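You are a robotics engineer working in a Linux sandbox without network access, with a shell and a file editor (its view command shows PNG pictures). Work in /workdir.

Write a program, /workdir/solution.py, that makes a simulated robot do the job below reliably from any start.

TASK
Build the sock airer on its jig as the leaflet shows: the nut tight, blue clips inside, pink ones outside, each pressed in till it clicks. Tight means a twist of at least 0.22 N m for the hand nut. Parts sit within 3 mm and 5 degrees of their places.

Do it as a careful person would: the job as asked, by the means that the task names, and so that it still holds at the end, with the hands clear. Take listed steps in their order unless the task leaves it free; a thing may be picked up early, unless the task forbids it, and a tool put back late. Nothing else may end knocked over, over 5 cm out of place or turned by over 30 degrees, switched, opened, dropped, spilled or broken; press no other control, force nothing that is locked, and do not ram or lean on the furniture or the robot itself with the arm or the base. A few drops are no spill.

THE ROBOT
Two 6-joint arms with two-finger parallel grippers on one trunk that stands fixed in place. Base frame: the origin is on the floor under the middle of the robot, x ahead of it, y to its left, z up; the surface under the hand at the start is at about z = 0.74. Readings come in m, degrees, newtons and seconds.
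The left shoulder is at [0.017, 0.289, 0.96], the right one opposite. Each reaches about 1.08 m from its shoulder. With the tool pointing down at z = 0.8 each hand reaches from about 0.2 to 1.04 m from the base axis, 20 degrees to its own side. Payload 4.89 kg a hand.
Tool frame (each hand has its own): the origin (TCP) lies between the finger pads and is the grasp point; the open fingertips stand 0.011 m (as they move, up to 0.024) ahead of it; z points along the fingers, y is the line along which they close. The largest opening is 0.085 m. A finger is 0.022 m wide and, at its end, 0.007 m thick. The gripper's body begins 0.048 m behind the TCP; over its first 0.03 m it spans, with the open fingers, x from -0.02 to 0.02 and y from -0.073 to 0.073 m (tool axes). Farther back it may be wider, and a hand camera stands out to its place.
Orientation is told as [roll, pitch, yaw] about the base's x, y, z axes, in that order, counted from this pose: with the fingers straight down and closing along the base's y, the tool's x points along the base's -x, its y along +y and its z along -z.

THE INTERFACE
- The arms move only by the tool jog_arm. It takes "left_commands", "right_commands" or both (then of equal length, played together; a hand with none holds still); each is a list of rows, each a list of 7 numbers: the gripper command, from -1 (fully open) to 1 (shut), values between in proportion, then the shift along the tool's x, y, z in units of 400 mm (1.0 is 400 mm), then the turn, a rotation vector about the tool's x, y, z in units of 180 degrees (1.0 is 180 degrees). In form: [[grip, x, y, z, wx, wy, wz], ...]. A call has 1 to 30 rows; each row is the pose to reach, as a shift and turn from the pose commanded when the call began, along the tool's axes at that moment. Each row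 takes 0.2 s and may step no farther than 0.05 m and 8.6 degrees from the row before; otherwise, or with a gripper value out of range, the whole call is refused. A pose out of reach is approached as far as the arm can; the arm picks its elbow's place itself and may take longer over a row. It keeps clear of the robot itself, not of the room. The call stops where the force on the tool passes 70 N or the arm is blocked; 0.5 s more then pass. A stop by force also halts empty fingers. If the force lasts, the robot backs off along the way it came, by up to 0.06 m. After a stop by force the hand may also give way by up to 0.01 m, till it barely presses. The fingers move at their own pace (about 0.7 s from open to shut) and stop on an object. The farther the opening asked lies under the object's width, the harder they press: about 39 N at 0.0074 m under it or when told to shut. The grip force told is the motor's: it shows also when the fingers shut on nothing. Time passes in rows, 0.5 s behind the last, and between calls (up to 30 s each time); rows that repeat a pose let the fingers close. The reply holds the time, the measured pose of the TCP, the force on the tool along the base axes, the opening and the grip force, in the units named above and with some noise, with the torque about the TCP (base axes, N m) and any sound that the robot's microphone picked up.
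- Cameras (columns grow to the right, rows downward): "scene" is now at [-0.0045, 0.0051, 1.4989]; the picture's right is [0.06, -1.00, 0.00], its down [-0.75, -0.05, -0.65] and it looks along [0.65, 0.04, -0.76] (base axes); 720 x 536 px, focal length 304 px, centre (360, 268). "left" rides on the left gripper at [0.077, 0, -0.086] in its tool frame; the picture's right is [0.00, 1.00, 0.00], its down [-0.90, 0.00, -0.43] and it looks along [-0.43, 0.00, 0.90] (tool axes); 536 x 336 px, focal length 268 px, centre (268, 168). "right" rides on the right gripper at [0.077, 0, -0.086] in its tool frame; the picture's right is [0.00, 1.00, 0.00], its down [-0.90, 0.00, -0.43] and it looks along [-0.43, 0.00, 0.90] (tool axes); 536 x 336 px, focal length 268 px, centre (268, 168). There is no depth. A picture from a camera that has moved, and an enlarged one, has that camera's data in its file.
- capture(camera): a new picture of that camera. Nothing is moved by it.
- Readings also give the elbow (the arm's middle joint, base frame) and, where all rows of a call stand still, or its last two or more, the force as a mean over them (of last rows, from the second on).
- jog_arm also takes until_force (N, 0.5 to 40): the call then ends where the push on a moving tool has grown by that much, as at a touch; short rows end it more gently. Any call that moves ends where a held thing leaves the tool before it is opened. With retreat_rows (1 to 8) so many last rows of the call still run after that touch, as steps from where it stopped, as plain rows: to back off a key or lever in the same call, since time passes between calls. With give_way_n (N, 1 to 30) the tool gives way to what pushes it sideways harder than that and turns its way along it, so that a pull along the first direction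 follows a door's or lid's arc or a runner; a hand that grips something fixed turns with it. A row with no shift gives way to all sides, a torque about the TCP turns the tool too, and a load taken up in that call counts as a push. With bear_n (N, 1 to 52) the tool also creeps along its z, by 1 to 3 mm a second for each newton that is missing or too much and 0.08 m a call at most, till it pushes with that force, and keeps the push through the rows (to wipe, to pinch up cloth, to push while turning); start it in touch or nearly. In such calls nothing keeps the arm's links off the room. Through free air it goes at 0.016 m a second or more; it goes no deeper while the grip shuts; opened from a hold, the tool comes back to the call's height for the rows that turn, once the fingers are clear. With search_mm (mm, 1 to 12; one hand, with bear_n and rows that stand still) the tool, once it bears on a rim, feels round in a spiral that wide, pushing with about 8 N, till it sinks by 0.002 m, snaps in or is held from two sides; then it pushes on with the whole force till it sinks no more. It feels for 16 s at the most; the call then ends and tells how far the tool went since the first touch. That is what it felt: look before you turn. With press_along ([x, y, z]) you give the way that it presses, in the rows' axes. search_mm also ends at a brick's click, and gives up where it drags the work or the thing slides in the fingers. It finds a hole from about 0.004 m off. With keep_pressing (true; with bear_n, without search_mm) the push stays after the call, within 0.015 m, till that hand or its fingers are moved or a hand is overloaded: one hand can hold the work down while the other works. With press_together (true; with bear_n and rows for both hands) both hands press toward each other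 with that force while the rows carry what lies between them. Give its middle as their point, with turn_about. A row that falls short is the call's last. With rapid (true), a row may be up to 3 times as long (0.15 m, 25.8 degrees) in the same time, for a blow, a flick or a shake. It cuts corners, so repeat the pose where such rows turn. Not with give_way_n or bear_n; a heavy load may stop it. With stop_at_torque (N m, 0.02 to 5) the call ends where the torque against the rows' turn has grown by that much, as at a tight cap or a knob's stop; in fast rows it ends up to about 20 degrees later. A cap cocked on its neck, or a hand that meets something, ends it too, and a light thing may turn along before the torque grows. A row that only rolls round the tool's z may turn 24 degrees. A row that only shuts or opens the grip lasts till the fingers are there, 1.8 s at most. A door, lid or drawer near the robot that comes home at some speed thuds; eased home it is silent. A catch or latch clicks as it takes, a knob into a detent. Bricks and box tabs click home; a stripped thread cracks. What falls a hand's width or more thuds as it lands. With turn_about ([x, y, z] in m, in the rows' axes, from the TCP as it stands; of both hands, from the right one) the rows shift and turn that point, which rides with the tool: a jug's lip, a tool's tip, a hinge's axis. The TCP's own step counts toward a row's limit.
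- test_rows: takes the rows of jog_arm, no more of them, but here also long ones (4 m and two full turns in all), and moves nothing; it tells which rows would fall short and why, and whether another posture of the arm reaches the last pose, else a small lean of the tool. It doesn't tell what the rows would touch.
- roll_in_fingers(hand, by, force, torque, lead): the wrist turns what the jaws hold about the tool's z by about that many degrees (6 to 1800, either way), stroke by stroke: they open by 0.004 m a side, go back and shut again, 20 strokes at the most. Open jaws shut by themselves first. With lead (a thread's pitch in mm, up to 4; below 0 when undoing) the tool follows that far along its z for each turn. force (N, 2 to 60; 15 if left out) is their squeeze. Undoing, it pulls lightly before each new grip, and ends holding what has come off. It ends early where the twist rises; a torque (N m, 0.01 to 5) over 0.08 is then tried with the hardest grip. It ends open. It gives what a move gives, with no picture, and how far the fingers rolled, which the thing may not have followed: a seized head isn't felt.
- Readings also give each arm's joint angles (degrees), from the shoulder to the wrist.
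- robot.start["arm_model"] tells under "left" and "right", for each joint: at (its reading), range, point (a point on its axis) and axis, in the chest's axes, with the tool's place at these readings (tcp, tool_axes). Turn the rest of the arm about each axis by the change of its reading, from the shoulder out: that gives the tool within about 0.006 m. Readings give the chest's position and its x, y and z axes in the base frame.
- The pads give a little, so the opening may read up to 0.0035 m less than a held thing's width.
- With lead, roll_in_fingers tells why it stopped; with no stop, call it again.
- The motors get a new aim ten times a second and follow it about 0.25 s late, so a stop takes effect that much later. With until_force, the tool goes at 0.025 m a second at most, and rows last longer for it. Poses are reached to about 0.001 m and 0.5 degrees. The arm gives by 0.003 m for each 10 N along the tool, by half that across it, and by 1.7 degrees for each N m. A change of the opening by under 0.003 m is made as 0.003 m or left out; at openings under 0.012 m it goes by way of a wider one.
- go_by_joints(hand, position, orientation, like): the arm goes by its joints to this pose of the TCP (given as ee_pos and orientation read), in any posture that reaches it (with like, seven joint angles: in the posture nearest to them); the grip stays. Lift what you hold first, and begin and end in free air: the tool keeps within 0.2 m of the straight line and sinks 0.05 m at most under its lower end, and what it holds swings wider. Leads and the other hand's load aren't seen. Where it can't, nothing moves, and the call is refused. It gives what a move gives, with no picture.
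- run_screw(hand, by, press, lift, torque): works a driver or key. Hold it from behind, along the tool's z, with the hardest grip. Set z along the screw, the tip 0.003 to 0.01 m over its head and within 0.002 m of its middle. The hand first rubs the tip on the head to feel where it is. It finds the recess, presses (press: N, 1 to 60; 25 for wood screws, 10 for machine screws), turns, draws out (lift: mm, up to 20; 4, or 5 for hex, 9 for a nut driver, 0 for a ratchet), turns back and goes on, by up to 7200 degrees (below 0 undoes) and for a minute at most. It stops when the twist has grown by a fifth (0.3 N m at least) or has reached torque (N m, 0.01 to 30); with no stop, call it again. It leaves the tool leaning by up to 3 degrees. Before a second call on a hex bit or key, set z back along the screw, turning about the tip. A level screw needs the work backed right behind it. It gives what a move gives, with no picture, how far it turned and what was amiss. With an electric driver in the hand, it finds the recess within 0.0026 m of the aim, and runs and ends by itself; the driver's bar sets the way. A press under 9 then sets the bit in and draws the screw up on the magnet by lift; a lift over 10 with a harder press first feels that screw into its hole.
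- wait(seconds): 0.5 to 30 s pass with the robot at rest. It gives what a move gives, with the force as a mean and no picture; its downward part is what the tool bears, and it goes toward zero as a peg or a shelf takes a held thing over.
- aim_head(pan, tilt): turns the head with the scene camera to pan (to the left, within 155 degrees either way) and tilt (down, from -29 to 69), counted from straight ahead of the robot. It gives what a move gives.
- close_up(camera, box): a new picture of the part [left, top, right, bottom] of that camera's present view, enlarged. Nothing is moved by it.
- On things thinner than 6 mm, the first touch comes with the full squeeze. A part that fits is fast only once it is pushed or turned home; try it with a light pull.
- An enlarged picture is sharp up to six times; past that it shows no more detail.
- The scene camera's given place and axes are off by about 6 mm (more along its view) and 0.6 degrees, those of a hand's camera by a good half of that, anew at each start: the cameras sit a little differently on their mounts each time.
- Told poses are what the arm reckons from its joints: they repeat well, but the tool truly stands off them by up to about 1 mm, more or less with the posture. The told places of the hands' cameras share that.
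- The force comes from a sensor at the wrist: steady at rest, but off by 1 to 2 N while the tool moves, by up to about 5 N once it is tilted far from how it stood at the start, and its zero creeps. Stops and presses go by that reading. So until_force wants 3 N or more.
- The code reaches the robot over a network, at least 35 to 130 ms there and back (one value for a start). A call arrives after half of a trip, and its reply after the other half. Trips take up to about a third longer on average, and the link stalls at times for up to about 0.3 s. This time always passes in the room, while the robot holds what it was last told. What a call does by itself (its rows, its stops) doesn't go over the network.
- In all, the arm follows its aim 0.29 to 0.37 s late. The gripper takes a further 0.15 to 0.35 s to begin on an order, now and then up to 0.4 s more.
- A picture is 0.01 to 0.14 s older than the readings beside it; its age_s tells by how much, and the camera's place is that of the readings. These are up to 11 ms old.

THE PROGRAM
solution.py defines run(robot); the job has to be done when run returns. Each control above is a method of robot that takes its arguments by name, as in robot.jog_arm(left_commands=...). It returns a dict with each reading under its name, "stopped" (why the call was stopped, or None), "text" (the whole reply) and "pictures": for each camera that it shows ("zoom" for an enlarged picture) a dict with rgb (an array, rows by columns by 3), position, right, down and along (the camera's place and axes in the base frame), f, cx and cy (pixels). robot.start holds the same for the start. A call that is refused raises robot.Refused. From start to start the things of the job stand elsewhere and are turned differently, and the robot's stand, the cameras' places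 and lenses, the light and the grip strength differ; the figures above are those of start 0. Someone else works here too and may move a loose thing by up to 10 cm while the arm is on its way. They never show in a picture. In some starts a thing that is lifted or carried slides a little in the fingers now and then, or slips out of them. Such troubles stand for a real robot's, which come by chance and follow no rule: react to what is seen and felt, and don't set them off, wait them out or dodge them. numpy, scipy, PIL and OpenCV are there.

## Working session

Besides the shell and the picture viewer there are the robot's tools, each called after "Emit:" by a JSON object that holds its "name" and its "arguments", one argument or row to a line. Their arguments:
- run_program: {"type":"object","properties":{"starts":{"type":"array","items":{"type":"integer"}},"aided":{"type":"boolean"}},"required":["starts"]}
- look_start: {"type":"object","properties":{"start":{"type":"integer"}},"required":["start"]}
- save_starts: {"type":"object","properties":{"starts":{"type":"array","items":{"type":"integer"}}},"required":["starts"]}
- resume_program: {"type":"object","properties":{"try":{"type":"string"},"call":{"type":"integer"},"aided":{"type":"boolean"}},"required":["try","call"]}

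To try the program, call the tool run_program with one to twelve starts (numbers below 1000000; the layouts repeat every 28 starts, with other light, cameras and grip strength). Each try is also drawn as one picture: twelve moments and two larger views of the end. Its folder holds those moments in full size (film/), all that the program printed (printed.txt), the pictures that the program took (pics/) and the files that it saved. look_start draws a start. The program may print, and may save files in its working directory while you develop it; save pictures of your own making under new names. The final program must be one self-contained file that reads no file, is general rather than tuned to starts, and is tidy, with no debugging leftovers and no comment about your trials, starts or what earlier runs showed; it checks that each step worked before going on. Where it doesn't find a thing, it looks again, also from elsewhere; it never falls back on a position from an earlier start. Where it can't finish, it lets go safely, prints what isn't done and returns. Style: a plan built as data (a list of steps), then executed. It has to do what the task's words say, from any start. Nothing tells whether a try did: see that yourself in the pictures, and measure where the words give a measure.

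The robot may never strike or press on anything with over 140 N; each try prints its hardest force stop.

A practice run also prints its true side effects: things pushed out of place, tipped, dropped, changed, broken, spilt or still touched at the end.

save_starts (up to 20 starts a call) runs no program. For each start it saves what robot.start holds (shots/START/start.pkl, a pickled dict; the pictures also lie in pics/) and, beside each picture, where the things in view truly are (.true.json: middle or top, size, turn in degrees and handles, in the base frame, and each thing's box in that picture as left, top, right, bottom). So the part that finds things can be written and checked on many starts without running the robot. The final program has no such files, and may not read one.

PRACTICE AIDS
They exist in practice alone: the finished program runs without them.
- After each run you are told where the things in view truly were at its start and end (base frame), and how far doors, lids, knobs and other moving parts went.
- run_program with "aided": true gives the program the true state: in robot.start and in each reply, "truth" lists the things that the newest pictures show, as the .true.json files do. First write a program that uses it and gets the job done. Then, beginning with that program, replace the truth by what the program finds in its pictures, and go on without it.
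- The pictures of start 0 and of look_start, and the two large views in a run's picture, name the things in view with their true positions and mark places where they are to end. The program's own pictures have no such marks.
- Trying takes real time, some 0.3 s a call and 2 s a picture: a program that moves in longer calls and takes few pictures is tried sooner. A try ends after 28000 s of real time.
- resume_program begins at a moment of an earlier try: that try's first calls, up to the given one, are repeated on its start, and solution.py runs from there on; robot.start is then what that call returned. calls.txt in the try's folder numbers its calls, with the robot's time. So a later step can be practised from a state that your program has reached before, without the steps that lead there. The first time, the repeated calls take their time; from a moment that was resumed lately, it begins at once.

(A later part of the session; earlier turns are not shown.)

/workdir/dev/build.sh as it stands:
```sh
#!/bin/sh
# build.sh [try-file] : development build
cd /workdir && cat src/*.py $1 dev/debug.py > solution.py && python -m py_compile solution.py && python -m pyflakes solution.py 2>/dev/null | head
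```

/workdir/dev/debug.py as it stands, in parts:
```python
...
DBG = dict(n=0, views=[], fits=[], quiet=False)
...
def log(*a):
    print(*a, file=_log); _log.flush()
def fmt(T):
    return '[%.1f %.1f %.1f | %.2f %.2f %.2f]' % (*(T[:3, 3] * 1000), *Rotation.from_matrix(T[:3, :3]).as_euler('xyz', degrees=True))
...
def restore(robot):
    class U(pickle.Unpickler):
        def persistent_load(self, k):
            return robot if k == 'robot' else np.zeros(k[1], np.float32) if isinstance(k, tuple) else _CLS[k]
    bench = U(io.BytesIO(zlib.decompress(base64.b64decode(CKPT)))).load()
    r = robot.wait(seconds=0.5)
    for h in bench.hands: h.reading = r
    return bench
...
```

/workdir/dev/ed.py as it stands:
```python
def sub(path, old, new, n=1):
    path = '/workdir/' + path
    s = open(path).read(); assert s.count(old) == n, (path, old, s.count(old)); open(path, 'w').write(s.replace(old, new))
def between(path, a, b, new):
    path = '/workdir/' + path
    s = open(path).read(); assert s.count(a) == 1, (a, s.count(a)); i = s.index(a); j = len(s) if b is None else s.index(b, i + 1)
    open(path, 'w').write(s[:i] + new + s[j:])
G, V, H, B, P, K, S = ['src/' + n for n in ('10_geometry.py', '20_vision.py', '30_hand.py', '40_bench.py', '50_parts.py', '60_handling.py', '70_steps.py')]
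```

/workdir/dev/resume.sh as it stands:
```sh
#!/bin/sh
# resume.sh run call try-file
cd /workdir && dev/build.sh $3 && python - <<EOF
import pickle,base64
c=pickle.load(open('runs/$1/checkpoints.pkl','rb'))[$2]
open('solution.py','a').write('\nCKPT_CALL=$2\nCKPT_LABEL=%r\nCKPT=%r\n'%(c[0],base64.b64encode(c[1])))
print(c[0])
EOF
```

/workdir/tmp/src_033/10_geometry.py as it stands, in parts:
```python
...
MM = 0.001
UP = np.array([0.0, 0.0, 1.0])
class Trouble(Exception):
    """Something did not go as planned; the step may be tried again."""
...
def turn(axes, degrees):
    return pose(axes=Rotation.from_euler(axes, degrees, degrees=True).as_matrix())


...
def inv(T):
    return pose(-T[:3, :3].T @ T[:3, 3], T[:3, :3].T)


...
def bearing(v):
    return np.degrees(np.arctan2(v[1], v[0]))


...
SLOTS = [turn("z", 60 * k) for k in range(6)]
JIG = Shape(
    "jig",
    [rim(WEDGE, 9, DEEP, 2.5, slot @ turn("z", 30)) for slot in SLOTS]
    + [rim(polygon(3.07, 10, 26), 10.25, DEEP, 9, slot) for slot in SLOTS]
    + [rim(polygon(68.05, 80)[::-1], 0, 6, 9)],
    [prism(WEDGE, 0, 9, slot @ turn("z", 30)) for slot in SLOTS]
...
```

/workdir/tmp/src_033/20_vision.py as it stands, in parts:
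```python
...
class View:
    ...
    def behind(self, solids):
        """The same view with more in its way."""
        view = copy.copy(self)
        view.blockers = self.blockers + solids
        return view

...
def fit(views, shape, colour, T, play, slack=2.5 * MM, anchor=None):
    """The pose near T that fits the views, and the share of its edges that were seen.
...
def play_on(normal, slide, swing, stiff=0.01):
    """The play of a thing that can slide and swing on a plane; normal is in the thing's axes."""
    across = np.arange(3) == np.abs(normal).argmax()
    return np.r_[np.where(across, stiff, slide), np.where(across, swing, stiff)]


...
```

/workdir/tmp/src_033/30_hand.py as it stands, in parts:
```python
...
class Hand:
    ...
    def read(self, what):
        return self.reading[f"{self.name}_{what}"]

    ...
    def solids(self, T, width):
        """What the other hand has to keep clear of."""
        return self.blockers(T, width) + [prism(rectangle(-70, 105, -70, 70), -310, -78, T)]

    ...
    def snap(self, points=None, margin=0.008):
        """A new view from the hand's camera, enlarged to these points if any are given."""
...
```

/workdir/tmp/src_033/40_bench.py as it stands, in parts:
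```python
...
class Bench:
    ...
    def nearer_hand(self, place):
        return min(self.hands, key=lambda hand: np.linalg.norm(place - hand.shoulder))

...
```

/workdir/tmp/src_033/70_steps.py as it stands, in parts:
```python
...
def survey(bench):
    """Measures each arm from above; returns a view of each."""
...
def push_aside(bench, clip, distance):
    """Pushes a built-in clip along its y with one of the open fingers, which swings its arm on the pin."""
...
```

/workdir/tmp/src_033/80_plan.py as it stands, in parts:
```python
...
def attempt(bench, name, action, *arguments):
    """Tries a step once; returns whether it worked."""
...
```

Emit:
{"name": "run_program", "arguments": {
  "starts": [33,35,37,39,43,44,47,50,55,30],
  "aided": true
}}

```text
start 33: the program ran to its end; ended at 1350 s after 583 calls; force stops 0; side effects: none; picture: runs/033_start33/film.png
truly, at the start (base frame, m): airer arm middle [0.829, 0.167, 0.747], turned -4.0 degrees; airer arm middle [0.847, 0.313, 0.747], turned -80.0 degrees; airer arm middle [0.779, 0.274, 0.747], turned -87.0 degrees; airer arm middle [0.587, 0.338, 0.747], turned 18.0 degrees; airer arm middle [0.651, 0.202, 0.747], turned -144.0 degrees; airer arm middle [0.688, 0.443, 0.747], turned -67.0 degrees; sock clip middle [0.694, -0.308, 0.778], turned -37.0 degrees; sock clip middle [0.653, -0.277, 0.778], turned -37.0 degrees; sock clip middle [0.638, -0.209, 0.778], turned -37.0 degrees; sock clip middle [0.722, -0.271, 0.778], turned -37.0 degrees; sock clip middle [0.693, -0.135, 0.778], turned -37.0 degrees; sock clip middle [0.666, -0.172, 0.778], turned -37.0 degrees; sock clip middle [0.735, -0.166, 0.778], turned -37.0 degrees; sock clip middle [0.68, -0.24, 0.778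], turned -37.0 degrees; sock clip middle [0.749, -0.234, 0.778], turned -37.0 degrees; sock clip middle [0.708, -0.203, 0.778], turned -37.0 degrees
truly, at the end (base frame, m): airer arm middle [0.844, -0.042, 0.825], turned -30.0 degrees; airer arm middle [0.705, 0.04, 0.825], turned 150.0 degrees; airer arm middle [0.845, 0.04, 0.825], turned 31.0 degrees; airer arm middle [0.704, -0.04, 0.825], turned -150.0 degrees; airer arm middle [0.776, 0.081, 0.825], turned 89.0 degrees; airer arm middle [0.774, -0.081, 0.825], turned -91.0 degrees; sock clip middle [0.774, -0.078, 0.854], turned -91.0 degrees; sock clip middle [0.707, -0.039, 0.854], turned 29.0 degrees; sock clip middle [0.776, 0.078, 0.854], turned -90.0 degrees; sock clip middle [0.707, 0.039, 0.854], turned -29.0 degrees; sock clip middle [0.842, -0.04, 0.854], turned -30.0 degrees; sock clip middle [0.842, 0.039, 0.854], turned 31.0 degrees; sock clip middle [0.888, -0.067, 0.854], turned -30.0 degrees; sock clip middle [0.66, -0.066, 0.854], turned 30.0 degrees; sock clip middle [0.773, -0.132, 0.854], turned -91.0 degrees; sock clip middle [0.776, 0.132, 0.854], turned -91.0 degrees
fit pink clip 1: the left hand did not get where it was sent: stopped in row 5 (left hand): the held thing left the tool; the commanded pose is now the measured one
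The airer is built.

start 35: the program ran to its end; ended at 1449 s after 677 calls; force stops 0; side effects: none; picture: runs/033_start35/film.png
truly, at the start (base frame, m): airer arm middle [0.688, 0.349, 0.747], turned -12.0 degrees; airer arm middle [0.877, 0.137, 0.747], turned 40.0 degrees; airer arm middle [0.764, 0.231, 0.747], turned 8.0 degrees; airer arm middle [0.91, 0.28, 0.747], turned 28.0 degrees; airer arm middle [0.675, 0.086, 0.747], turned 57.0 degrees; airer arm middle [0.789, 0.419, 0.747], turned 78.0 degrees; sock clip middle [0.807, -0.415, 0.778], turned -13.0 degrees; sock clip middle [0.756, -0.404, 0.778], turned -13.0 degrees; sock clip middle [0.716, -0.347, 0.778], turned -13.0 degrees; sock clip middle [0.817, -0.37, 0.778], turned -13.0 degrees; sock clip middle [0.736, -0.258, 0.778], turned -13.0 degrees; sock clip middle [0.726, -0.302, 0.778], turned -13.0 degrees; sock clip middle [0.787, -0.269, 0.778], turned -13.0 degrees; sock clip middle [0.767, -0.359, 0.778], turned -13.0 degrees; sock clip middle [0.827, -0.325, 0.778], turned -13.0 degrees; sock clip middle [0.777, -0.314, 0.778], turned -13.0 degrees
truly, at the end (base frame, m): airer arm middle [0.896, -0.01, 0.825], turned 29.0 degrees; airer arm middle [0.825, 0.031, 0.825], turned 90.0 degrees; airer arm middle [0.895, -0.09, 0.825], turned -29.0 degrees; airer arm middle [0.755, -0.09, 0.825], turned -149.0 degrees; airer arm middle [0.755, -0.009, 0.825], turned 150.0 degrees; airer arm middle [0.824, -0.131, 0.825], turned -91.0 degrees; sock clip middle [0.824, -0.128, 0.854], turned 89.0 degrees; sock clip middle [0.758, -0.089, 0.854], turned 31.0 degrees; sock clip middle [0.825, 0.028, 0.854], turned 90.0 degrees; sock clip middle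 [0.758, -0.01, 0.854], turned -30.0 degrees; sock clip middle [0.892, -0.089, 0.854], turned -30.0 degrees; sock clip middle [0.893, -0.012, 0.854], turned -151.0 degrees; sock clip middle [0.939, -0.115, 0.854], turned -29.0 degrees; sock clip middle [0.711, -0.116, 0.854], turned 31.0 degrees; sock clip middle [0.711, 0.017, 0.854], turned -30.0 degrees; sock clip middle [0.94, 0.015, 0.854], turned -151.0 degrees
fit blue clip 2: the right hand did not get where it was sent: stopped in row 11 (right hand): the held thing left the tool; the commanded pose is now the measured one
fit blue clip 2: the right hand did not get where it was sent: stopped in row 21 (right hand): the held thing left the tool; the commanded pose is now the measured one
The airer is built.

start 37: the program ran to its end; ended at 1243 s after 527 calls; force stops 0; side effects: none; picture: runs/033_start37/film.png
truly, at the start (base frame, m): airer arm middle [0.575, 0.164, 0.747], turned 171.0 degrees; airer arm middle [0.787, 0.206, 0.747], turned 147.0 degrees; airer arm middle [0.815, 0.277, 0.747], turned 2.0 degrees; airer arm middle [0.959, -0.037, 0.747], turned -32.0 degrees; airer arm middle [0.723, 0.373, 0.747], turned 153.0 degrees; airer arm middle [0.841, 0.394, 0.747], turned -114.0 degrees; sock clip middle [0.795, -0.349, 0.778], turned -15.0 degrees; sock clip middle [0.744, -0.336, 0.778], turned -15.0 degrees; sock clip middle [0.706, -0.278, 0.778], turned -15.0 degrees; sock clip middle [0.806, -0.305, 0.778], turned -15.0 degrees; sock clip middle [0.729, -0.189, 0.778], turned -15.0 degrees; sock clip middle [0.717, -0.234, 0.778], turned -15.0 degrees; sock clip middle [0.779, -0.203, 0.778], turned -15.0 degrees; sock clip middle [0.756, -0.292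, 0.778], turned -15.0 degrees; sock clip middle [0.818, -0.26, 0.778], turned -15.0 degrees; sock clip middle [0.767, -0.247, 0.778], turned -15.0 degrees
truly, at the end (base frame, m): airer arm middle [0.705, 0.04, 0.825], turned 150.0 degrees; airer arm middle [0.845, 0.041, 0.825], turned 31.0 degrees; airer arm middle [0.775, 0.081, 0.825], turned 90.0 degrees; airer arm middle [0.845, -0.04, 0.825], turned -30.0 degrees; airer arm middle [0.705, -0.04, 0.825], turned -150.0 degrees; airer arm middle [0.775, -0.081, 0.825], turned -90.0 degrees; sock clip middle [0.843, -0.039, 0.854], turned -30.0 degrees; sock clip middle [0.775, -0.078, 0.854], turned 89.0 degrees; sock clip middle [0.708, 0.039, 0.854], turned -30.0 degrees; sock clip middle [0.707, -0.039, 0.854], turned 30.0 degrees; sock clip middle [0.843, 0.04, 0.854], turned 31.0 degrees; sock clip middle [0.775, 0.078, 0.854], turned 90.0 degrees; sock clip middle [0.775, 0.132, 0.854], turned 90.0 degrees; sock clip middle [0.661, -0.066, 0.854], turned 30.0 degrees; sock clip middle [0.774, -0.132, 0.854], turned -91.0 degrees; sock clip middle [0.661, 0.066, 0.854], turned -29.0 degrees
The airer is built.

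start 39: the program ran to its end; ended at 1323 s after 579 calls; force stops 0; side effects: none; picture: runs/033_start39/film.png
truly, at the start (base frame, m): airer arm middle [0.777, 0.109, 0.747], turned -14.0 degrees; airer arm middle [0.584, 0.169, 0.747], turned -159.0 degrees; airer arm middle [0.522, 0.03, 0.747], turned -176.0 degrees; airer arm middle [0.729, 0.189, 0.747], turned -151.0 degrees; airer arm middle [0.69, 0.356, 0.747], turned 85.0 degrees; airer arm middle [0.562, 0.339, 0.747], turned 84.0 degrees; sock clip middle [0.719, -0.455, 0.778], turned -34.0 degrees; sock clip middle [0.676, -0.426, 0.778], turned -34.0 degrees; sock clip middle [0.659, -0.358, 0.778], turned -34.0 degrees; sock clip middle [0.745, -0.417, 0.778], turned -34.0 degrees; sock clip middle [0.711, -0.283, 0.778], turned -34.0 degrees; sock clip middle [0.685, -0.321, 0.778], turned -34.0 degrees; sock clip middle [0.754, -0.312, 0.778], turned -34.0 degrees; sock clip middle [0.702, -0.388, 0.778], turned -34.0 degrees; sock clip middle [0.771, -0.379, 0.778], turned -34.0 degrees; sock clip middle [0.728, -0.35, 0.778], turned -34.0 degrees
truly, at the end (base frame, m): airer arm middle [0.795, -0.091, 0.825], turned -30.0 degrees; airer arm middle [0.726, 0.031, 0.825], turned 90.0 degrees; airer arm middle [0.656, -0.009, 0.825], turned 149.0 degrees; airer arm middle [0.795, -0.01, 0.825], turned 30.0 degrees; airer arm middle [0.725, -0.132, 0.825], turned -90.0 degrees; airer arm middle [0.654, -0.09, 0.825], turned -151.0 degrees; sock clip middle [0.793, -0.09, 0.854], turned -30.0 degrees; sock clip middle [0.657, -0.089, 0.854], turned 29.0 degrees; sock clip middle [0.658, -0.01, 0.854], turned -31.0 degrees; sock clip middle [0.725, -0.129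, 0.854], turned -90.0 degrees; sock clip middle [0.793, -0.012, 0.854], turned 30.0 degrees; sock clip middle [0.726, 0.028, 0.854], turned -90.0 degrees; sock clip middle [0.839, 0.015, 0.854], turned 31.0 degrees; sock clip middle [0.839, -0.117, 0.854], turned -30.0 degrees; sock clip middle [0.725, -0.183, 0.854], turned -90.0 degrees; sock clip middle [0.612, 0.017, 0.854], turned -31.0 degrees
straighten the arms: the arms stay askew
The airer is built.

start 43: the program ran to its end; ended at 1752 s after 730 calls; force stops 0; side effects: none; picture: runs/033_start43/film.png
truly, at the start (base frame, m): airer arm middle [0.691, 0.172, 0.747], turned -174.0 degrees; airer arm middle [0.523, 0.421, 0.747], turned -153.0 degrees; airer arm middle [0.653, 0.243, 0.747], turned 26.0 degrees; airer arm middle [0.615, 0.31, 0.747], turned 2.0 degrees; airer arm middle [0.759, 0.345, 0.747], turned 7.0 degrees; airer arm middle [0.74, 0.464, 0.747], turned -133.0 degrees; sock clip middle [0.662, -0.361, 0.778], turned -28.0 degrees; sock clip middle [0.617, -0.336, 0.778], turned -28.0 degrees; sock clip middle [0.593, -0.271, 0.778], turned -28.0 degrees; sock clip middle [0.684, -0.321, 0.778], turned -28.0 degrees; sock clip middle [0.636, -0.19, 0.778], turned -28.0 degrees; sock clip middle [0.615, -0.231, 0.778], turned -28.0 degrees; sock clip middle [0.682, -0.215, 0.778], turned -28.0 degrees; sock clip middle [0.638, -0.296, 0.778], turned -28.0 degrees; sock clip middle [0.706, -0.28, 0.778], turned -28.0 degrees; sock clip middle [0.66, -0.255, 0.778], turned -28.0 degrees
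truly, at the end (base frame, m): airer arm middle [0.675, -0.081, 0.825], turned -90.0 degrees; airer arm middle [0.605, 0.04, 0.825], turned 150.0 degrees; airer arm middle [0.746, -0.039, 0.825], turned -28.0 degrees; airer arm middle [0.745, 0.041, 0.825], turned 31.0 degrees; airer arm middle [0.675, 0.081, 0.825], turned 90.0 degrees; airer arm middle [0.604, -0.041, 0.825], turned -150.0 degrees; sock clip middle [0.675, -0.078, 0.854], turned -90.0 degrees; sock clip middle [0.607, -0.039, 0.854], turned 30.0 degrees; sock clip middle [0.675, 0.078, 0.854], turned -90.0 degrees; sock clip middle [0.608, 0.039, 0.854], turned -30.0 degrees; sock clip middle [0.743, -0.038, 0.854], turned -28.0 degrees; sock clip middle [0.742, 0.04, 0.854], turned 31.0 degrees; sock clip middle [0.791, -0.063, 0.854], turned -28.0 degrees; sock clip middle [0.561, 0.066, 0.854], turned -30.0 degrees; sock clip middle [0.675, -0.132, 0.854], turned -90.0 degrees; sock clip middle [0.674, 0.132, 0.854], turned 90.0 degrees
fit arm 4: the green arm did not come up
fit pink clip 6: the right hand did not get where it was sent: stopped in row 12 (right hand): the held thing left the tool; the commanded pose is now the measured one
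The airer is built.

start 44: the program ran to its end; ended at 1253 s after 607 calls; force stops 0; side effects: none; picture: runs/033_start44/film.png
truly, at the start (base frame, m): airer arm middle [0.573, 0.28, 0.747], turned 19.0 degrees; airer arm middle [0.562, 0.362, 0.747], turned -1.0 degrees; airer arm middle [0.657, 0.572, 0.747], turned -74.0 degrees; airer arm middle [0.648, 0.42, 0.747], turned 6.0 degrees; airer arm middle [0.642, 0.463, 0.747], turned 4.0 degrees; airer arm middle [0.436, 0.46, 0.747], turned -78.0 degrees; sock clip middle [0.618, -0.221, 0.778], turned 36.0 degrees; sock clip middle [0.576, -0.251, 0.778], turned 36.0 degrees; sock clip middle [0.507, -0.244, 0.778], turned 36.0 degrees; sock clip middle [0.591, -0.184, 0.778], turned 36.0 degrees; sock clip middle [0.453, -0.17, 0.778], turned 36.0 degrees; sock clip middle [0.48, -0.207, 0.778], turned 36.0 degrees; sock clip middle [0.495, -0.139, 0.778], turned 36.0 degrees; sock clip middle [0.549, -0.214, 0.778], turned 36.0 degrees; sock clip middle [0.564, -0.146, 0.778], turned 36.0 degrees; sock clip middle [0.522, -0.177, 0.778], turned 36.0 degrees
truly, at the end (base frame, m): airer arm middle [0.624, 0.018, 0.825], turned -91.0 degrees; airer arm middle [0.695, 0.058, 0.825], turned -31.0 degrees; airer arm middle [0.555, 0.06, 0.825], turned -151.0 degrees; airer arm middle [0.696, 0.139, 0.825], turned 29.0 degrees; airer arm middle [0.626, 0.181, 0.825], turned 89.0 degrees; airer arm middle [0.555, 0.141, 0.825], turned 150.0 degrees; sock clip middle [0.694, 0.137, 0.854], turned 29.0 degrees; sock clip middle [0.624, 0.021, 0.854], turned 89.0 degrees; sock clip middle [0.557, 0.062, 0.854], turned 29.0 degrees; sock clip middle [0.692, 0.06, 0.854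], turned -31.0 degrees; sock clip middle [0.626, 0.178, 0.854], turned 90.0 degrees; sock clip middle [0.558, 0.139, 0.854], turned 150.0 degrees; sock clip middle [0.627, 0.232, 0.854], turned 90.0 degrees; sock clip middle [0.51, 0.035, 0.854], turned 29.0 degrees; sock clip middle [0.741, 0.163, 0.854], turned 28.0 degrees; sock clip middle [0.511, 0.166, 0.854], turned 150.0 degrees
straighten the arms: the arms stay askew
The airer is built.

start 47: the program ran to its end; ended at 1117 s after 521 calls; force stops 0; side effects: none; picture: runs/033_start47/film.png
truly, at the start (base frame, m): airer arm middle [0.551, 0.167, 0.747], turned 11.0 degrees; airer arm middle [0.407, 0.237, 0.747], turned -134.0 degrees; airer arm middle [0.544, 0.29, 0.747], turned 20.0 degrees; airer arm middle [0.724, 0.283, 0.747], turned -19.0 degrees; airer arm middle [0.564, 0.42, 0.747], turned -12.0 degrees; airer arm middle [0.612, 0.546, 0.747], turned -5.0 degrees; sock clip middle [0.523, -0.323, 0.778], turned -30.0 degrees; sock clip middle [0.479, -0.296, 0.778], turned -30.0 degrees; sock clip middle [0.457, -0.23, 0.778], turned -30.0 degrees; sock clip middle [0.547, -0.283, 0.778], turned -30.0 degrees; sock clip middle [0.504, -0.151, 0.778], turned -30.0 degrees; sock clip middle [0.48, -0.191, 0.778], turned -30.0 degrees; sock clip middle [0.549, -0.177, 0.778], turned -30.0 degrees; sock clip middle [0.502, -0.257, 0.778], turned -30.0 degrees; sock clip middle [0.57, -0.243, 0.778], turned -30.0 degrees; sock clip middle [0.525, -0.217, 0.778], turned -30.0 degrees
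truly, at the end (base frame, m): airer arm middle [0.696, -0.04, 0.825], turned -29.0 degrees; airer arm middle [0.555, 0.04, 0.825], turned 151.0 degrees; airer arm middle [0.625, 0.081, 0.825], turned 91.0 degrees; airer arm middle [0.695, 0.041, 0.825], turned 31.0 degrees; airer arm middle [0.555, -0.041, 0.825], turned -150.0 degrees; airer arm middle [0.626, -0.081, 0.825], turned -90.0 degrees; sock clip middle [0.693, -0.039, 0.854], turned -30.0 degrees; sock clip middle [0.626, -0.078, 0.854], turned -89.0 degrees; sock clip middle [0.557, 0.038, 0.854], turned -29.0 degrees; sock clip middle [0.557, -0.039, 0.854], turned 31.0 degrees; sock clip middle [0.693, 0.04, 0.854], turned 31.0 degrees; sock clip middle [0.625, 0.078, 0.854], turned -89.0 degrees; sock clip middle [0.624, 0.132, 0.854], turned -90.0 degrees; sock clip middle [0.627, -0.132, 0.854], turned -89.0 degrees; sock clip middle [0.511, -0.066, 0.854], turned 30.0 degrees; sock clip middle [0.51, 0.065, 0.854], turned -29.0 degrees
The airer is built.

start 50: the program ran to its end; ended at 1401 s after 670 calls; force stops 0; side effects: none; picture: runs/033_start50/film.png
truly, at the start (base frame, m): airer arm middle [0.67, 0.116, 0.747], turned 1.0 degrees; airer arm middle [0.401, 0.057, 0.747], turned -37.0 degrees; airer arm middle [0.696, 0.426, 0.747], turned 15.0 degrees; airer arm middle [0.681, 0.235, 0.747], turned 11.0 degrees; airer arm middle [0.547, 0.318, 0.747], turned -174.0 degrees; airer arm middle [0.418, 0.201, 0.747], turned -6.0 degrees; sock clip middle [0.821, -0.317, 0.778], turned 39.0 degrees; sock clip middle [0.781, -0.349, 0.778], turned 39.0 degrees; sock clip middle [0.711, -0.346, 0.778], turned 39.0 degrees; sock clip middle [0.793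, -0.281, 0.778], turned 39.0 degrees; sock clip middle [0.654, -0.274, 0.778], turned 39.0 degrees; sock clip middle [0.683, -0.31, 0.778], turned 39.0 degrees; sock clip middle [0.694, -0.242, 0.778], turned 39.0 degrees; sock clip middle [0.752, -0.314, 0.778], turned 39.0 degrees; sock clip middle [0.764, -0.245, 0.778], turned 39.0 degrees; sock clip middle [0.723, -0.278, 0.778], turned 39.0 degrees
truly, at the end (base frame, m): airer arm middle [0.695, -0.091, 0.825], turned -31.0 degrees; airer arm middle [0.626, 0.031, 0.825], turned 89.0 degrees; airer arm middle [0.555, -0.09, 0.825], turned -150.0 degrees; airer arm middle [0.695, -0.009, 0.825], turned 31.0 degrees; airer arm middle [0.624, -0.131, 0.825], turned -90.0 degrees; airer arm middle [0.555, -0.01, 0.825], turned 150.0 degrees; sock clip middle [0.692, -0.09, 0.854], turned -31.0 degrees; sock clip middle [0.624, -0.128, 0.854], turned 90.0 degrees; sock clip middle [0.557, -0.089, 0.854], turned 30.0 degrees; sock clip middle [0.557, -0.011, 0.854], turned 150.0 degrees; sock clip middle [0.692, -0.011, 0.854], turned 31.0 degrees; sock clip middle [0.626, 0.028, 0.854], turned 89.0 degrees; sock clip middle [0.626, 0.082, 0.854], turned 89.0 degrees; sock clip middle [0.624, -0.182, 0.854], turned 90.0 degrees; sock clip middle [0.51, -0.116, 0.854], turned 30.0 degrees; sock clip middle [0.511, 0.016, 0.854], turned 151.0 degrees
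straighten the arms: the arms stay askew
straighten the arms: the arms stay askew
The airer is built.

start 55: the program ran to its end; ended at 1099 s after 474 calls; force stops 0; side effects: none; picture: runs/033_start55/film.png
truly, at the start (base frame, m): airer arm middle [0.859, -0.08, 0.747], turned -84.0 degrees; airer arm middle [0.493, 0.054, 0.747], turned -107.0 degrees; airer arm middle [0.652, 0.128, 0.747], turned -86.0 degrees; airer arm middle [0.727, 0.226, 0.747], turned 178.0 degrees; airer arm middle [0.498, 0.424, 0.747], turned 56.0 degrees; airer arm middle [0.55, 0.304, 0.747], turned 161.0 degrees; sock clip middle [0.756, -0.475, 0.778], turned -6.0 degrees; sock clip middle [0.705, -0.469, 0.778], turned -6.0 degrees; sock clip middle [0.658, -0.418, 0.778], turned -6.0 degrees; sock clip middle [0.761, -0.429, 0.778], turned -6.0 degrees; sock clip middle [0.667, -0.327, 0.778], turned -6.0 degrees; sock clip middle [0.663, -0.372, 0.778], turned -6.0 degrees; sock clip middle [0.719, -0.332, 0.778], turned -6.0 degrees; sock clip middle [0.709, -0.423, 0.778], turned -6.0 degrees; sock clip middle [0.766, -0.383, 0.778], turned -6.0 degrees; sock clip middle [0.714, -0.378, 0.778], turned -6.0 degrees
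truly, at the end (base frame, m): airer arm middle [0.744, -0.14, 0.825], turned -30.0 degrees; airer arm middle [0.675, -0.019, 0.825], turned 90.0 degrees; airer arm middle [0.745, -0.059, 0.825], turned 30.0 degrees; airer arm middle [0.675, -0.181, 0.825], turned -90.0 degrees; airer arm middle [0.605, -0.14, 0.825], turned -150.0 degrees; airer arm middle [0.604, -0.059, 0.825], turned 150.0 degrees; sock clip middle [0.742, -0.139, 0.854], turned -30.0 degrees; sock clip middle [0.675, -0.178, 0.854], turned 91.0 degrees; sock clip middle [0.607, -0.061, 0.854], turned -30.0 degrees; sock clip middle [0.607, -0.139, 0.854], turned 30.0 degrees; sock clip middle [0.742, -0.061, 0.854], turned 30.0 degrees; sock clip middle [0.675, -0.022, 0.854], turned 90.0 degrees; sock clip middle [0.675, 0.032, 0.854], turned 90.0 degrees; sock clip middle [0.561, -0.166, 0.854], turned 30.0 degrees; sock clip middle [0.676, -0.232, 0.854], turned 90.0 degrees; sock clip middle [0.56, -0.034, 0.854], turned -30.0 degrees
The airer is built.

start 30: the program ran to its end; ended at 1162 s after 509 calls; force stops 0; side effects: none; picture: runs/033_start30/film.png
truly, at the start (base frame, m): airer arm middle [0.782, 0.242, 0.747], turned -33.0 degrees; airer arm middle [0.818, 0.489, 0.747], turned 16.0 degrees; airer arm middle [0.644, 0.389, 0.747], turned -83.0 degrees; airer arm middle [0.785, 0.346, 0.747], turned -25.0 degrees; airer arm middle [0.762, 0.438, 0.747], turned 2.0 degrees; airer arm middle [0.578, 0.133, 0.747], turned -119.0 degrees; sock clip middle [0.956, -0.239, 0.778], turned 17.0 degrees; sock clip middle [0.906, -0.254, 0.778], turned 17.0 degrees; sock clip middle [0.843, -0.225, 0.778], turned 17.0 degrees; sock clip middle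 [0.943, -0.195, 0.778], turned 17.0 degrees; sock clip middle [0.817, -0.137, 0.778], turned 17.0 degrees; sock clip middle [0.83, -0.181, 0.778], turned 17.0 degrees; sock clip middle [0.866, -0.122, 0.778], turned 17.0 degrees; sock clip middle [0.893, -0.21, 0.778], turned 17.0 degrees; sock clip middle [0.93, -0.151, 0.778], turned 17.0 degrees; sock clip middle [0.88, -0.166, 0.778], turned 17.0 degrees
truly, at the end (base frame, m): airer arm middle [0.845, 0.008, 0.825], turned -31.0 degrees; airer arm middle [0.774, -0.031, 0.825], turned -91.0 degrees; airer arm middle [0.706, 0.09, 0.825], turned 150.0 degrees; airer arm middle [0.846, 0.09, 0.825], turned 29.0 degrees; airer arm middle [0.705, 0.01, 0.825], turned -150.0 degrees; airer arm middle [0.776, 0.131, 0.825], turned 90.0 degrees; sock clip middle [0.774, -0.028, 0.854], turned 89.0 degrees; sock clip middle [0.708, 0.012, 0.854], turned 30.0 degrees; sock clip middle [0.842, 0.009, 0.854], turned -32.0 degrees; sock clip middle [0.708, 0.089, 0.854], turned -29.0 degrees; sock clip middle [0.844, 0.088, 0.854], turned 30.0 degrees; sock clip middle [0.776, 0.128, 0.854], turned 90.0 degrees; sock clip middle [0.889, -0.018, 0.854], turned -31.0 degrees; sock clip middle [0.661, -0.015, 0.854], turned 30.0 degrees; sock clip middle [0.776, 0.182, 0.854], turned 90.0 degrees; sock clip middle [0.661, 0.116, 0.854], turned -29.0 degrees
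straighten the arms: the arms stay askew
The airer is built.
```

```bash
cd /workdir; for s in 33 35 37 39 43 44 47 50 55 30; do echo "== $s"; grep "^SKEWS" runs/033_start$s/log.txt | cut -c1-100; grep "^SURVEY" runs/033_start$s/log.txt | sed -n '1p;$p' | cut -c1-200; grep "^FINAL" runs/033_start$s/log.txt | grep -o "clip.(13[^)]*)" | tr '\n' ' '; echo; done
```

```text
== 33
SKEWS -> [3.45 2.97 2.04 3.53 3.   4.33]
SKEWS -> [ 1.2  -0.96  0.99 -0.57 -1.95 -1.47]
SKEWS -> [ 1.8  -0.72  1.64 -0.08 -0.98 -0.8 ]
SURVEY -> hub 0.21 (x-0.1 y3.4 a1.9) (x-0.0 y2.9 a1.8) (x0.0 y2.8 a1.5) (x0.6 y4.0 a1.8) (x0.8 y2.8 a1.3) (x0.5 y4.4 a2.3)
SURVEY -> hub -1.03 (x0.0 y0.2 a0.6) (x2.9 y-1.9 a-0.6) (x-0.2 y0.6 a0.4) (x0.8 y-0.9 a-0.6) (x0.5 y-2.0 a-1.0) (x0.3 y-2.1 a-0.6)
clip1(134 -1.8 37 y-1 t0) clip3(131 -2.0 37 y-0 t0) clip4(130 -2.0 37 y-1 t0) clip5(131 -0.3 37 y-0 t0) 
== 35
SKEWS -> [ 2.91  1.28 -0.26  1.48  3.13  4.05]
SKEWS -> [ 1.63 -1.04 -1.03 -1.32  0.48 -2.13]
SKEWS -> [ 1.41 -1.32 -0.9  -0.15  1.73 -1.28]
SURVEY -> hub 0.24 (x0.1 y3.5 a1.7) (x1.2 y1.3 a0.6) (x0.5 y1.2 a0.6) (x0.1 y3.4 a2.0) (x-0.6 y4.5 a2.5) (x0.4 y4.4 a2.1)
SURVEY -> hub -0.87 (x-0.4 y0.7 a0.5) (x1.1 y-1.2 a-0.8) (x0.6 y-0.9 a-0.5) (x0.1 y-1.4 a-0.3) (x-0.2 y-0.2 a0.5) (x-0.6 y-3.1 a-1.4)
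clip0(131 0.4 37 y1 t0) clip1(132 -1.0 37 y-1 t0) clip3(133 -1.2 37 y-0 t0) clip4(132 -0.6 37 y1 t0) 
== 37
SKEWS -> [ 1.48  0.89  2.18  3.46  1.06 -0.36]
SKEWS -> [ 0.27 -1.6  -0.7  -0.49 -1.66 -0.95]
SKEWS -> [ 1.69  0.07  0.81  0.75 -0.34  0.28]
SURVEY -> hub 0.15 (x0.4 y2.4 a1.4) (x0.1 y1.1 a0.6) (x-0.2 y2.3 a1.1) (x0.4 y3.4 a1.7) (x1.0 y0.9 a0.5) (x0.8 y1.0 a0.4)
SURVEY -> hub -0.39 (x0.7 y1.4 a1.0) (x-0.7 y-0.1 a0.1) (x-0.4 y0.2 a0.3) (x0.4 y0.2 a0.2) (x0.4 y-0.8 a-0.5) (x0.7 y0.1 a0.0)
clip1(132 0.7 37 y0 t0) clip2(132 0.0 37 y1 t0) clip3(132 -0.2 37 y0 t0) clip4(132 -1.3 37 y-1 t0) 
== 39
SKEWS -> [3.13 1.36 2.79 3.62 3.28 1.62]
SKEWS -> [ 0.73 -0.16 -1.81 -1.97 -2.5  -1.66]
SKEWS -> [ 3.16  1.98 -0.17 -0.24  1.78  1.81]
SKEWS -> [-0.06 -0.24 -1.07 -0.62  0.87 -0.16]
SKEWS -> [ 0.28  0.12 -0.36 -0.1   1.39  0.07]
SURVEY -> hub -0.16 (x-0.5 y3.2 a1.9) (x-0.1 y2.1 a1.2) (x0.5 y3.5 a1.7) (x0.7 y3.4 a1.7) (x1.0 y2.4 a1.3) (x0.4 y1.0 a0.8)
SURVEY -> hub -1.00 (x-0.0 y-1.1 a0.2) (x-0.4 y-1.2 a-0.0) (x0.2 y-1.5 a-0.8) (x0.5 y-1.2 a-1.0) (x1.2 y0.2 a-0.1) (x0.8 y-1.3 a-0.1)
clip0(131 -1.8 37 y1 t0) clip2(131 -1.7 37 y-1 t0) clip4(134 0.1 37 y-0 t0) clip5(133 -1.6 37 y-0 t0) 
== 43
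SKEWS -> [2.36 2.7  1.76 3.88 5.85 4.71]
SKEWS -> [ 0.77 -1.61 -1.51 -1.79 -1.39 -1.5 ]
SKEWS -> [ 1.78 -0.16  0.52  0.82  0.32 -0.76]
SURVEY -> hub 0.12 (x0.2 y2.1 a1.6) (x-0.8 y3.0 a1.7) (x-0.9 y2.7 a1.1) (x-0.0 y4.5 a2.0) (x1.1 y5.7 a2.9) (x1.2 y4.1 a2.5)
SURVEY -> hub 0.12 (x1.0 y2.2 a1.7) (x-1.1 y0.5 a0.7) (x-0.5 y0.7 a0.3) (x-2.7 y0.8 a-0.2) (x0.6 y0.4 a-0.2) (x0.4 y-0.1 a-0.0)
clip0(131 4.6 37 y2 t0) clip2(133 1.4 37 y0 t0) clip3(132 -0.7 37 y0 t0) clip5(131 0.1 37 y0 t0) 
== 44
SKEWS -> [ 4.97  4.03  3.65  1.36 -0.57  2.3 ]
SKEWS -> [ 3.15 -2.01 -2.   -1.3  -1.18 -0.64]
SKEWS -> [ 2.47  1.85  1.64  0.45 -1.11 -0.49]
SKEWS -> [ 0.08  0.11  1.03  0.91 -0.97 -1.69]
SKEWS -> [ 1.61 -0.59 -1.38 -0.56 -0.24  0.9 ]
SKEWS -> [ 0.01 -0.68 -0.33 -0.41 -1.56 -1.49]
SURVEY -> hub 0.05 (x-1.1 y4.4 a2.1) (x-0.0 y3.5 a1.5) (x0.7 y4.6 a2.3) (x0.9 y2.5 a1.6) (x0.0 y0.1 a0.3) (x-0.7 y1.7 a1.2)
SURVEY -> hub -1.35 (x0.0 y-2.5 a-1.1) (x1.0 y-2.4 a-1.4) (x0.9 y-1.6 a-0.6) (x0.3 y-1.5 a-0.2) (x-0.4 y-2.9 a-1.0) (x-0.7 y-3.2 a-1.2)
clip1(132 -2.9 36 y-2 t0) clip2(132 -1.7 36 y0 t0) clip3(132 -0.2 36 y0 t0) clip4(132 -1.5 36 y-1 t0) 
== 47
SKEWS -> [3.97 3.01 2.06 3.29 3.17 2.16]
SKEWS -> [ 2.27 -1.19 -1.08 -2.79 -2.34 -1.02]
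SKEWS -> [ 1.94  0.39  0.23 -0.81  1.38  1.68]
SURVEY -> hub 0.27 (x1.2 y4.3 a2.2) (x0.6 y3.2 a2.2) (x-0.2 y2.9 a2.0) (x-0.3 y4.2 a2.2) (x-0.3 y3.9 a1.5) (x0.6 y3.2 a1.3)
SURVEY -> hub 0.06 (x1.7 y1.9 a0.6) (x-0.7 y0.5 a0.5) (x0.2 y0.4 a0.8) (x0.2 y-0.7 a-0.1) (x-0.5 y1.4 a0.4) (x0.0 y1.6 a0.5)
clip1(133 0.7 37 y-0 t0) clip2(132 0.2 37 y1 t0) clip3(131 -0.8 37 y-0 t0) clip4(131 1.8 37 y1 t0) 
== 50
SKEWS -> [3.31 2.06 0.66 2.59 3.11 4.21]
SKEWS -> [ 2.23  0.36  1.31 -1.75 -1.33 -4.  ]
SKEWS -> [ 3.49  1.89  2.9   0.25  0.48 -1.89]
SKEWS -> [ 1.5  -1.29 -0.5  -1.67 -0.31 -2.41]
SKEWS -> [3.91 2.06 2.16 0.15 0.67 0.8 ]
SKEWS -> [ 1.35 -2.57 -0.85 -1.27 -0.76 -1.11]
SKEWS -> [ 1.95 -1.52  0.11 -0.12 -0.01 -0.33]
SKEWS -> [ 1.59 -1.81 -0.23 -0.08  0.2  -0.36]
SKEWS -> [ 1.97 -1.22 -0.05 -0.06  0.23 -0.17]
SURVEY -> hub 0.16 (x1.4 y4.3 a1.8) (x1.7 y2.8 a1.6) (x0.4 y2.1 a1.7) (x-0.4 y3.0 a1.9) (x-0.8 y3.3 a1.6) (x0.0 y3.2 a1.2)
SURVEY -> hub -0.73 (x1.0 y1.1 a0.6) (x1.1 y-2.0 a-0.7) (x-0.1 y-0.6 a0.0) (x-0.5 y-0.9 a-0.3) (x-0.2 y-0.9 a-0.3) (x0.2 y-1.2 a-0.7)
clip1(132 -2.0 36 y-1 t0) clip2(132 -1.2 36 y1 t0) clip3(132 -1.2 36 y-0 t0) clip4(132 -1.6 36 y-0 t0) 
== 55
SKEWS -> [4.85 5.75 5.57 5.4  3.83 5.32]
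SKEWS -> [ 0.01 -0.21  0.39  0.02  0.54 -0.18]
SURVEY -> hub 0.50 (x-0.2 y5.3 a2.7) (x0.4 y6.6 a3.3) (x0.7 y6.3 a3.2) (x0.7 y5.8 a3.0) (x-0.0 y4.9 a2.7) (x-0.6 y5.9 a3.2)
SURVEY -> hub 0.13 (x0.4 y-0.2 a-0.1) (x0.3 y0.1 a-0.3) (x0.6 y0.9 a0.1) (x0.4 y0.4 a0.1) (x0.3 y0.4 a0.4) (x-0.4 y-0.6 a0.0)
clip1(132 0.2 36 y-0 t0) clip2(133 0.1 36 y-0 t0) clip3(132 -0.3 36 y-0 t0) clip4(132 0.8 36 y-0 t0) 
== 30
SKEWS -> [4.65 2.76 2.63 1.36 2.65 3.97]
SKEWS -> [-1.02 -0.24  0.23  1.32  0.28 -1.56]
SKEWS -> [ 0.11 -1.37 -1.03  1.58  2.08  1.02]
SKEWS -> [-0.7  -0.18 -0.24  0.79  0.11 -0.8 ]
SURVEY -> hub -0.20 (x0.7 y4.8 a2.2) (x1.2 y3.6 a2.0) (x0.7 y3.4 a2.3) (x-0.7 y3.4 a2.4) (x-1.2 y3.3 a1.9) (x-0.1 y4.5 a2.0)
SURVEY -> hub -1.51 (x-0.1 y-2.6 a-1.1) (x1.5 y-1.7 a-0.8) (x0.7 y-1.6 a-0.5) (x-0.1 y-0.8 a0.2) (x-1.4 y-1.8 a-0.5) (x-0.1 y-2.9 a-1.2)
clip0(133 -2.1 37 y-1 t0) clip2(132 -1.5 37 y-0 t0) clip3(132 -0.5 37 y1 t0) clip4(131 -0.8 37 y-0 t0) 
```

```bash
cd /workdir
cat > tmp/e34.py <<'EOF'
exec(open('/workdir/dev/ed.py').read())
between(S, 'def skews(bench):', 'def push_aside', '''def skews(bench):
    """How far each pink clip stands to the side of its place, midway between where the hub and the jig would have it."""
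    survey(bench)
    view = bench.nearer_hand(bench.home[:3, 3]).snap(bench.jig.points, 0).behind(bench.solids([bench.jig], 1 * MM))
    hub, seen = fit([view], JIG, None, bench.home, play_on(UP, 2, 2))
    hub = hub if seen > 0.4 else bench.home
    hub = hub @ turn("z", bearing((inv(hub) @ bench.home)[:3, 0]) / 2)
    return np.array([(inv(hub @ SLOTS[slot]) @ bench.built["pink", slot].pose)[1, 3] for slot in range(6)])


''')
between(S, '    for limit in (1 * MM, 1.5 * MM, 2 * MM):', 'def check_clips', '''    for limit in np.linspace(0.4, 1.8, 15) * MM:
        slot, offset = max(enumerate(skews(bench)), key=lambda skew: abs(skew[1]))
        if abs(offset) < limit:
            return
        push_aside(bench, bench.built["pink", slot], -offset)
    raise Trouble("the arms stay askew")


''')
EOF
python tmp/e34.py; grep "CHECKPOINT.*straighten" runs/033_start{44,43,50,35}/log.txt
cat > dev/try_str.py <<'EOF'


def run(robot):
    bench = restore(robot); DBG['bench'] = bench
    global skews
    inner = skews
    def skews(b):
        r = inner(b)
        hand = b.nearer_hand(b.home[:3, 3]); c = np.round(b.home[:2, 3] / .025) * .025; rows = {}
        for k in range(0, 6, 2):
            hand.snap(np.vstack([b.built['pink', k].points, b.built['pink', k + 1].points]), 0.0)
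            for t in DBG['truth']:
                p = np.array(t['centre'][:2]) - c
                if 'clip' in t['name'] and np.linalg.norm(p) > .11:
                    j = int(np.round((bearing(p) - bearing(b.home[:3, 0])) / 60)) % 6
                    rows[j] = 132 * np.radians((bearing(p) % 60) - 30)
                elif 'clip' not in t['name'] and 'arm' not in t['name']: rows[t['name']] = t['yaw']
        log('TRUE', ' '.join('%s:%.1f' % kv for kv in sorted(rows.items(), key=str)), 'home', fmt(b.home))
        return r
    attempt(bench, 'straighten', straighten)
EOF
```

```text
runs/033_start44/log.txt:CHECKPOINT 444 straighten the arms
runs/033_start44/log.txt:CHECKPOINT 551 straighten the arms
runs/033_start43/log.txt:CHECKPOINT 619 straighten the arms
runs/033_start50/log.txt:CHECKPOINT 397 straighten the arms
runs/033_start50/log.txt:CHECKPOINT 508 straighten the arms
runs/033_start50/log.txt:CHECKPOINT 605 straighten the arms
runs/033_start35/log.txt:CHECKPOINT 589 straighten the arms
```

```bash
cd /workdir && dev/resume.sh 033_start50 397 dev/try_str.py
```

```text
straighten the arms
```

Emit:
{"name": "resume_program", "arguments": {
  "try": "033_start50",
  "call": 397,
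  "aided": true
}}

```text
start 50: the program ran to its end; ended at 1127 s after 116 calls; force stops 0; side effects: none; picture: runs/034_start50/film.png
truly, at the start (base frame, m): airer arm middle [0.67, 0.116, 0.747], turned 1.0 degrees; airer arm middle [0.401, 0.057, 0.747], turned -37.0 degrees; airer arm middle [0.696, 0.426, 0.747], turned 15.0 degrees; airer arm middle [0.681, 0.235, 0.747], turned 11.0 degrees; airer arm middle [0.547, 0.318, 0.747], turned -174.0 degrees; airer arm middle [0.418, 0.201, 0.747], turned -6.0 degrees; sock clip middle [0.821, -0.317, 0.778], turned 39.0 degrees; sock clip middle [0.781, -0.349, 0.778], turned 39.0 degrees; sock clip middle [0.711, -0.346, 0.778], turned 39.0 degrees; sock clip middle [0.793, -0.281, 0.778], turned 39.0 degrees; sock clip middle [0.654, -0.274, 0.778], turned 39.0 degrees; sock clip middle [0.683, -0.31, 0.778], turned 39.0 degrees; sock clip middle [0.694, -0.242, 0.778], turned 39.0 degrees; sock clip middle [0.752, -0.314, 0.778], turned 39.0 degrees; sock clip middle [0.764, -0.245, 0.778], turned 39.0 degrees; sock clip middle [0.723, -0.278, 0.778], turned 39.0 degrees
truly, at the end (base frame, m): airer arm middle [0.695, -0.091, 0.825], turned -30.0 degrees; airer arm middle [0.626, 0.031, 0.825], turned 90.0 degrees; airer arm middle [0.555, -0.09, 0.825], turned -150.0 degrees; airer arm middle [0.696, -0.01, 0.825], turned 30.0 degrees; airer arm middle [0.624, -0.131, 0.825], turned -90.0 degrees; airer arm middle [0.555, -0.009, 0.825], turned 150.0 degrees; sock clip middle [0.692, -0.09, 0.854], turned -30.0 degrees; sock clip middle [0.624, -0.128, 0.854], turned 90.0 degrees; sock clip middle [0.557, -0.089, 0.854], turned 30.0 degrees; sock clip middle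 [0.558, -0.011, 0.854], turned 150.0 degrees; sock clip middle [0.693, -0.011, 0.854], turned 30.0 degrees; sock clip middle [0.626, 0.028, 0.854], turned 90.0 degrees; sock clip middle [0.626, 0.082, 0.854], turned 90.0 degrees; sock clip middle [0.624, -0.182, 0.854], turned 90.0 degrees; sock clip middle [0.511, -0.116, 0.854], turned 31.0 degrees; sock clip middle [0.511, 0.016, 0.854], turned 150.0 degrees
```

```bash
cd /workdir; grep "^SKEWS\|^TRUE\|jig None\|^TROUBLE\|^REAL" runs/034_start50/log.txt | cut -c1-170; cat dev/showm.py; python dev/showm.py 1.2 2 034s50:7,1,3,5
```

```text
  fit 7 jig None [625.7 -49.4 817.6 | 0.00 0.00 30.70] seen 0.94 of 83 f 1135
SKEWS -> [1.73 1.92 1.19 2.24 1.33 1.81]
TRUE 1:2.0 2:2.1 3:2.9 4:2.0 home [624.8 -50.1 817.6 | 0.00 0.00 30.34]
  fit 15 jig None [625.2 -49.4 817.6 | 0.00 0.00 29.73] seen 0.90 of 81 f 1133
SKEWS -> [ 0.55  0.59 -0.16  0.42 -0.2   0.25]
TRUE 1:0.0 2:-0.2 3:0.2 4:-1.0 home [624.8 -50.1 817.6 | 0.00 0.00 30.34]
  fit 23 jig None [625.2 -50.0 817.6 | 0.00 0.00 29.49] seen 0.75 of 77 f 1131
SKEWS -> [ 0.73  0.91  0.31  0.71 -0.3   0.22]
TRUE 1:0.0 2:-0.2 3:0.2 4:-1.0 home [624.8 -50.1 817.6 | 0.00 0.00 30.34]
  fit 31 jig None [625.4 -49.4 817.6 | 0.00 0.00 30.13] seen 0.81 of 74 f 1135
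SKEWS -> [ 0.04 -1.08 -0.29  0.1  -0.83 -0.44]
TRUE 1:-2.0 2:-0.2 3:0.2 4:-1.0 home [624.8 -50.1 817.6 | 0.00 0.00 30.34]
  fit 39 jig None [625.2 -49.6 817.6 | 0.00 0.00 29.90] seen 0.77 of 74 f 1136
SKEWS -> [ 0.85 -0.14  0.43  0.79 -0.21  0.31]
TRUE 1:-1.0 2:-0.2 3:0.2 4:0.0 home [624.8 -50.1 817.6 | 0.00 0.00 30.34]
  fit 47 jig None [624.7 -49.3 817.6 | 0.00 0.00 29.73] seen 0.87 of 75 f 1135
SKEWS -> [ 0.6  -0.71 -0.14  0.55 -0.11  0.35]
TRUE 1:-1.0 2:-0.2 3:0.2 4:-1.0 home [624.8 -50.1 817.6 | 0.00 0.00 30.34]
REAL 115 s, cpu 35 s
import sys
exec(open('/workdir/dev/lib.py').read())
# showm.py scale cols run:n,n,... run:n...
sc=float(sys.argv[1]); cols=int(sys.argv[2]); ims=[]
for a in sys.argv[3:]:
    run,ns=a.split(':'); F=load_fits(run.replace('s','_start'))
    for n in ns.split(','):
        f=F[int(n.rstrip('r'))]; s=SHAPES[f['shape']]
        im=draw(view_of(f),[] if n.endswith('r') else [(s,f['T'],(255,0,255)),(s,f['R'],(0,0,255))],sc); cv2.putText(im,'%s %s %.2f'%(run,n,f['seen']),(4,16),0,0.6,(0,0,255),2); ims.append(im)
while len(ims)%cols: ims.append(ims[0]*0)
cv2.imwrite('/workdir/tmp/a.png',np.vstack([np.hstack(ims[k:k+cols]) for k in range(0,len(ims),cols)]))
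```

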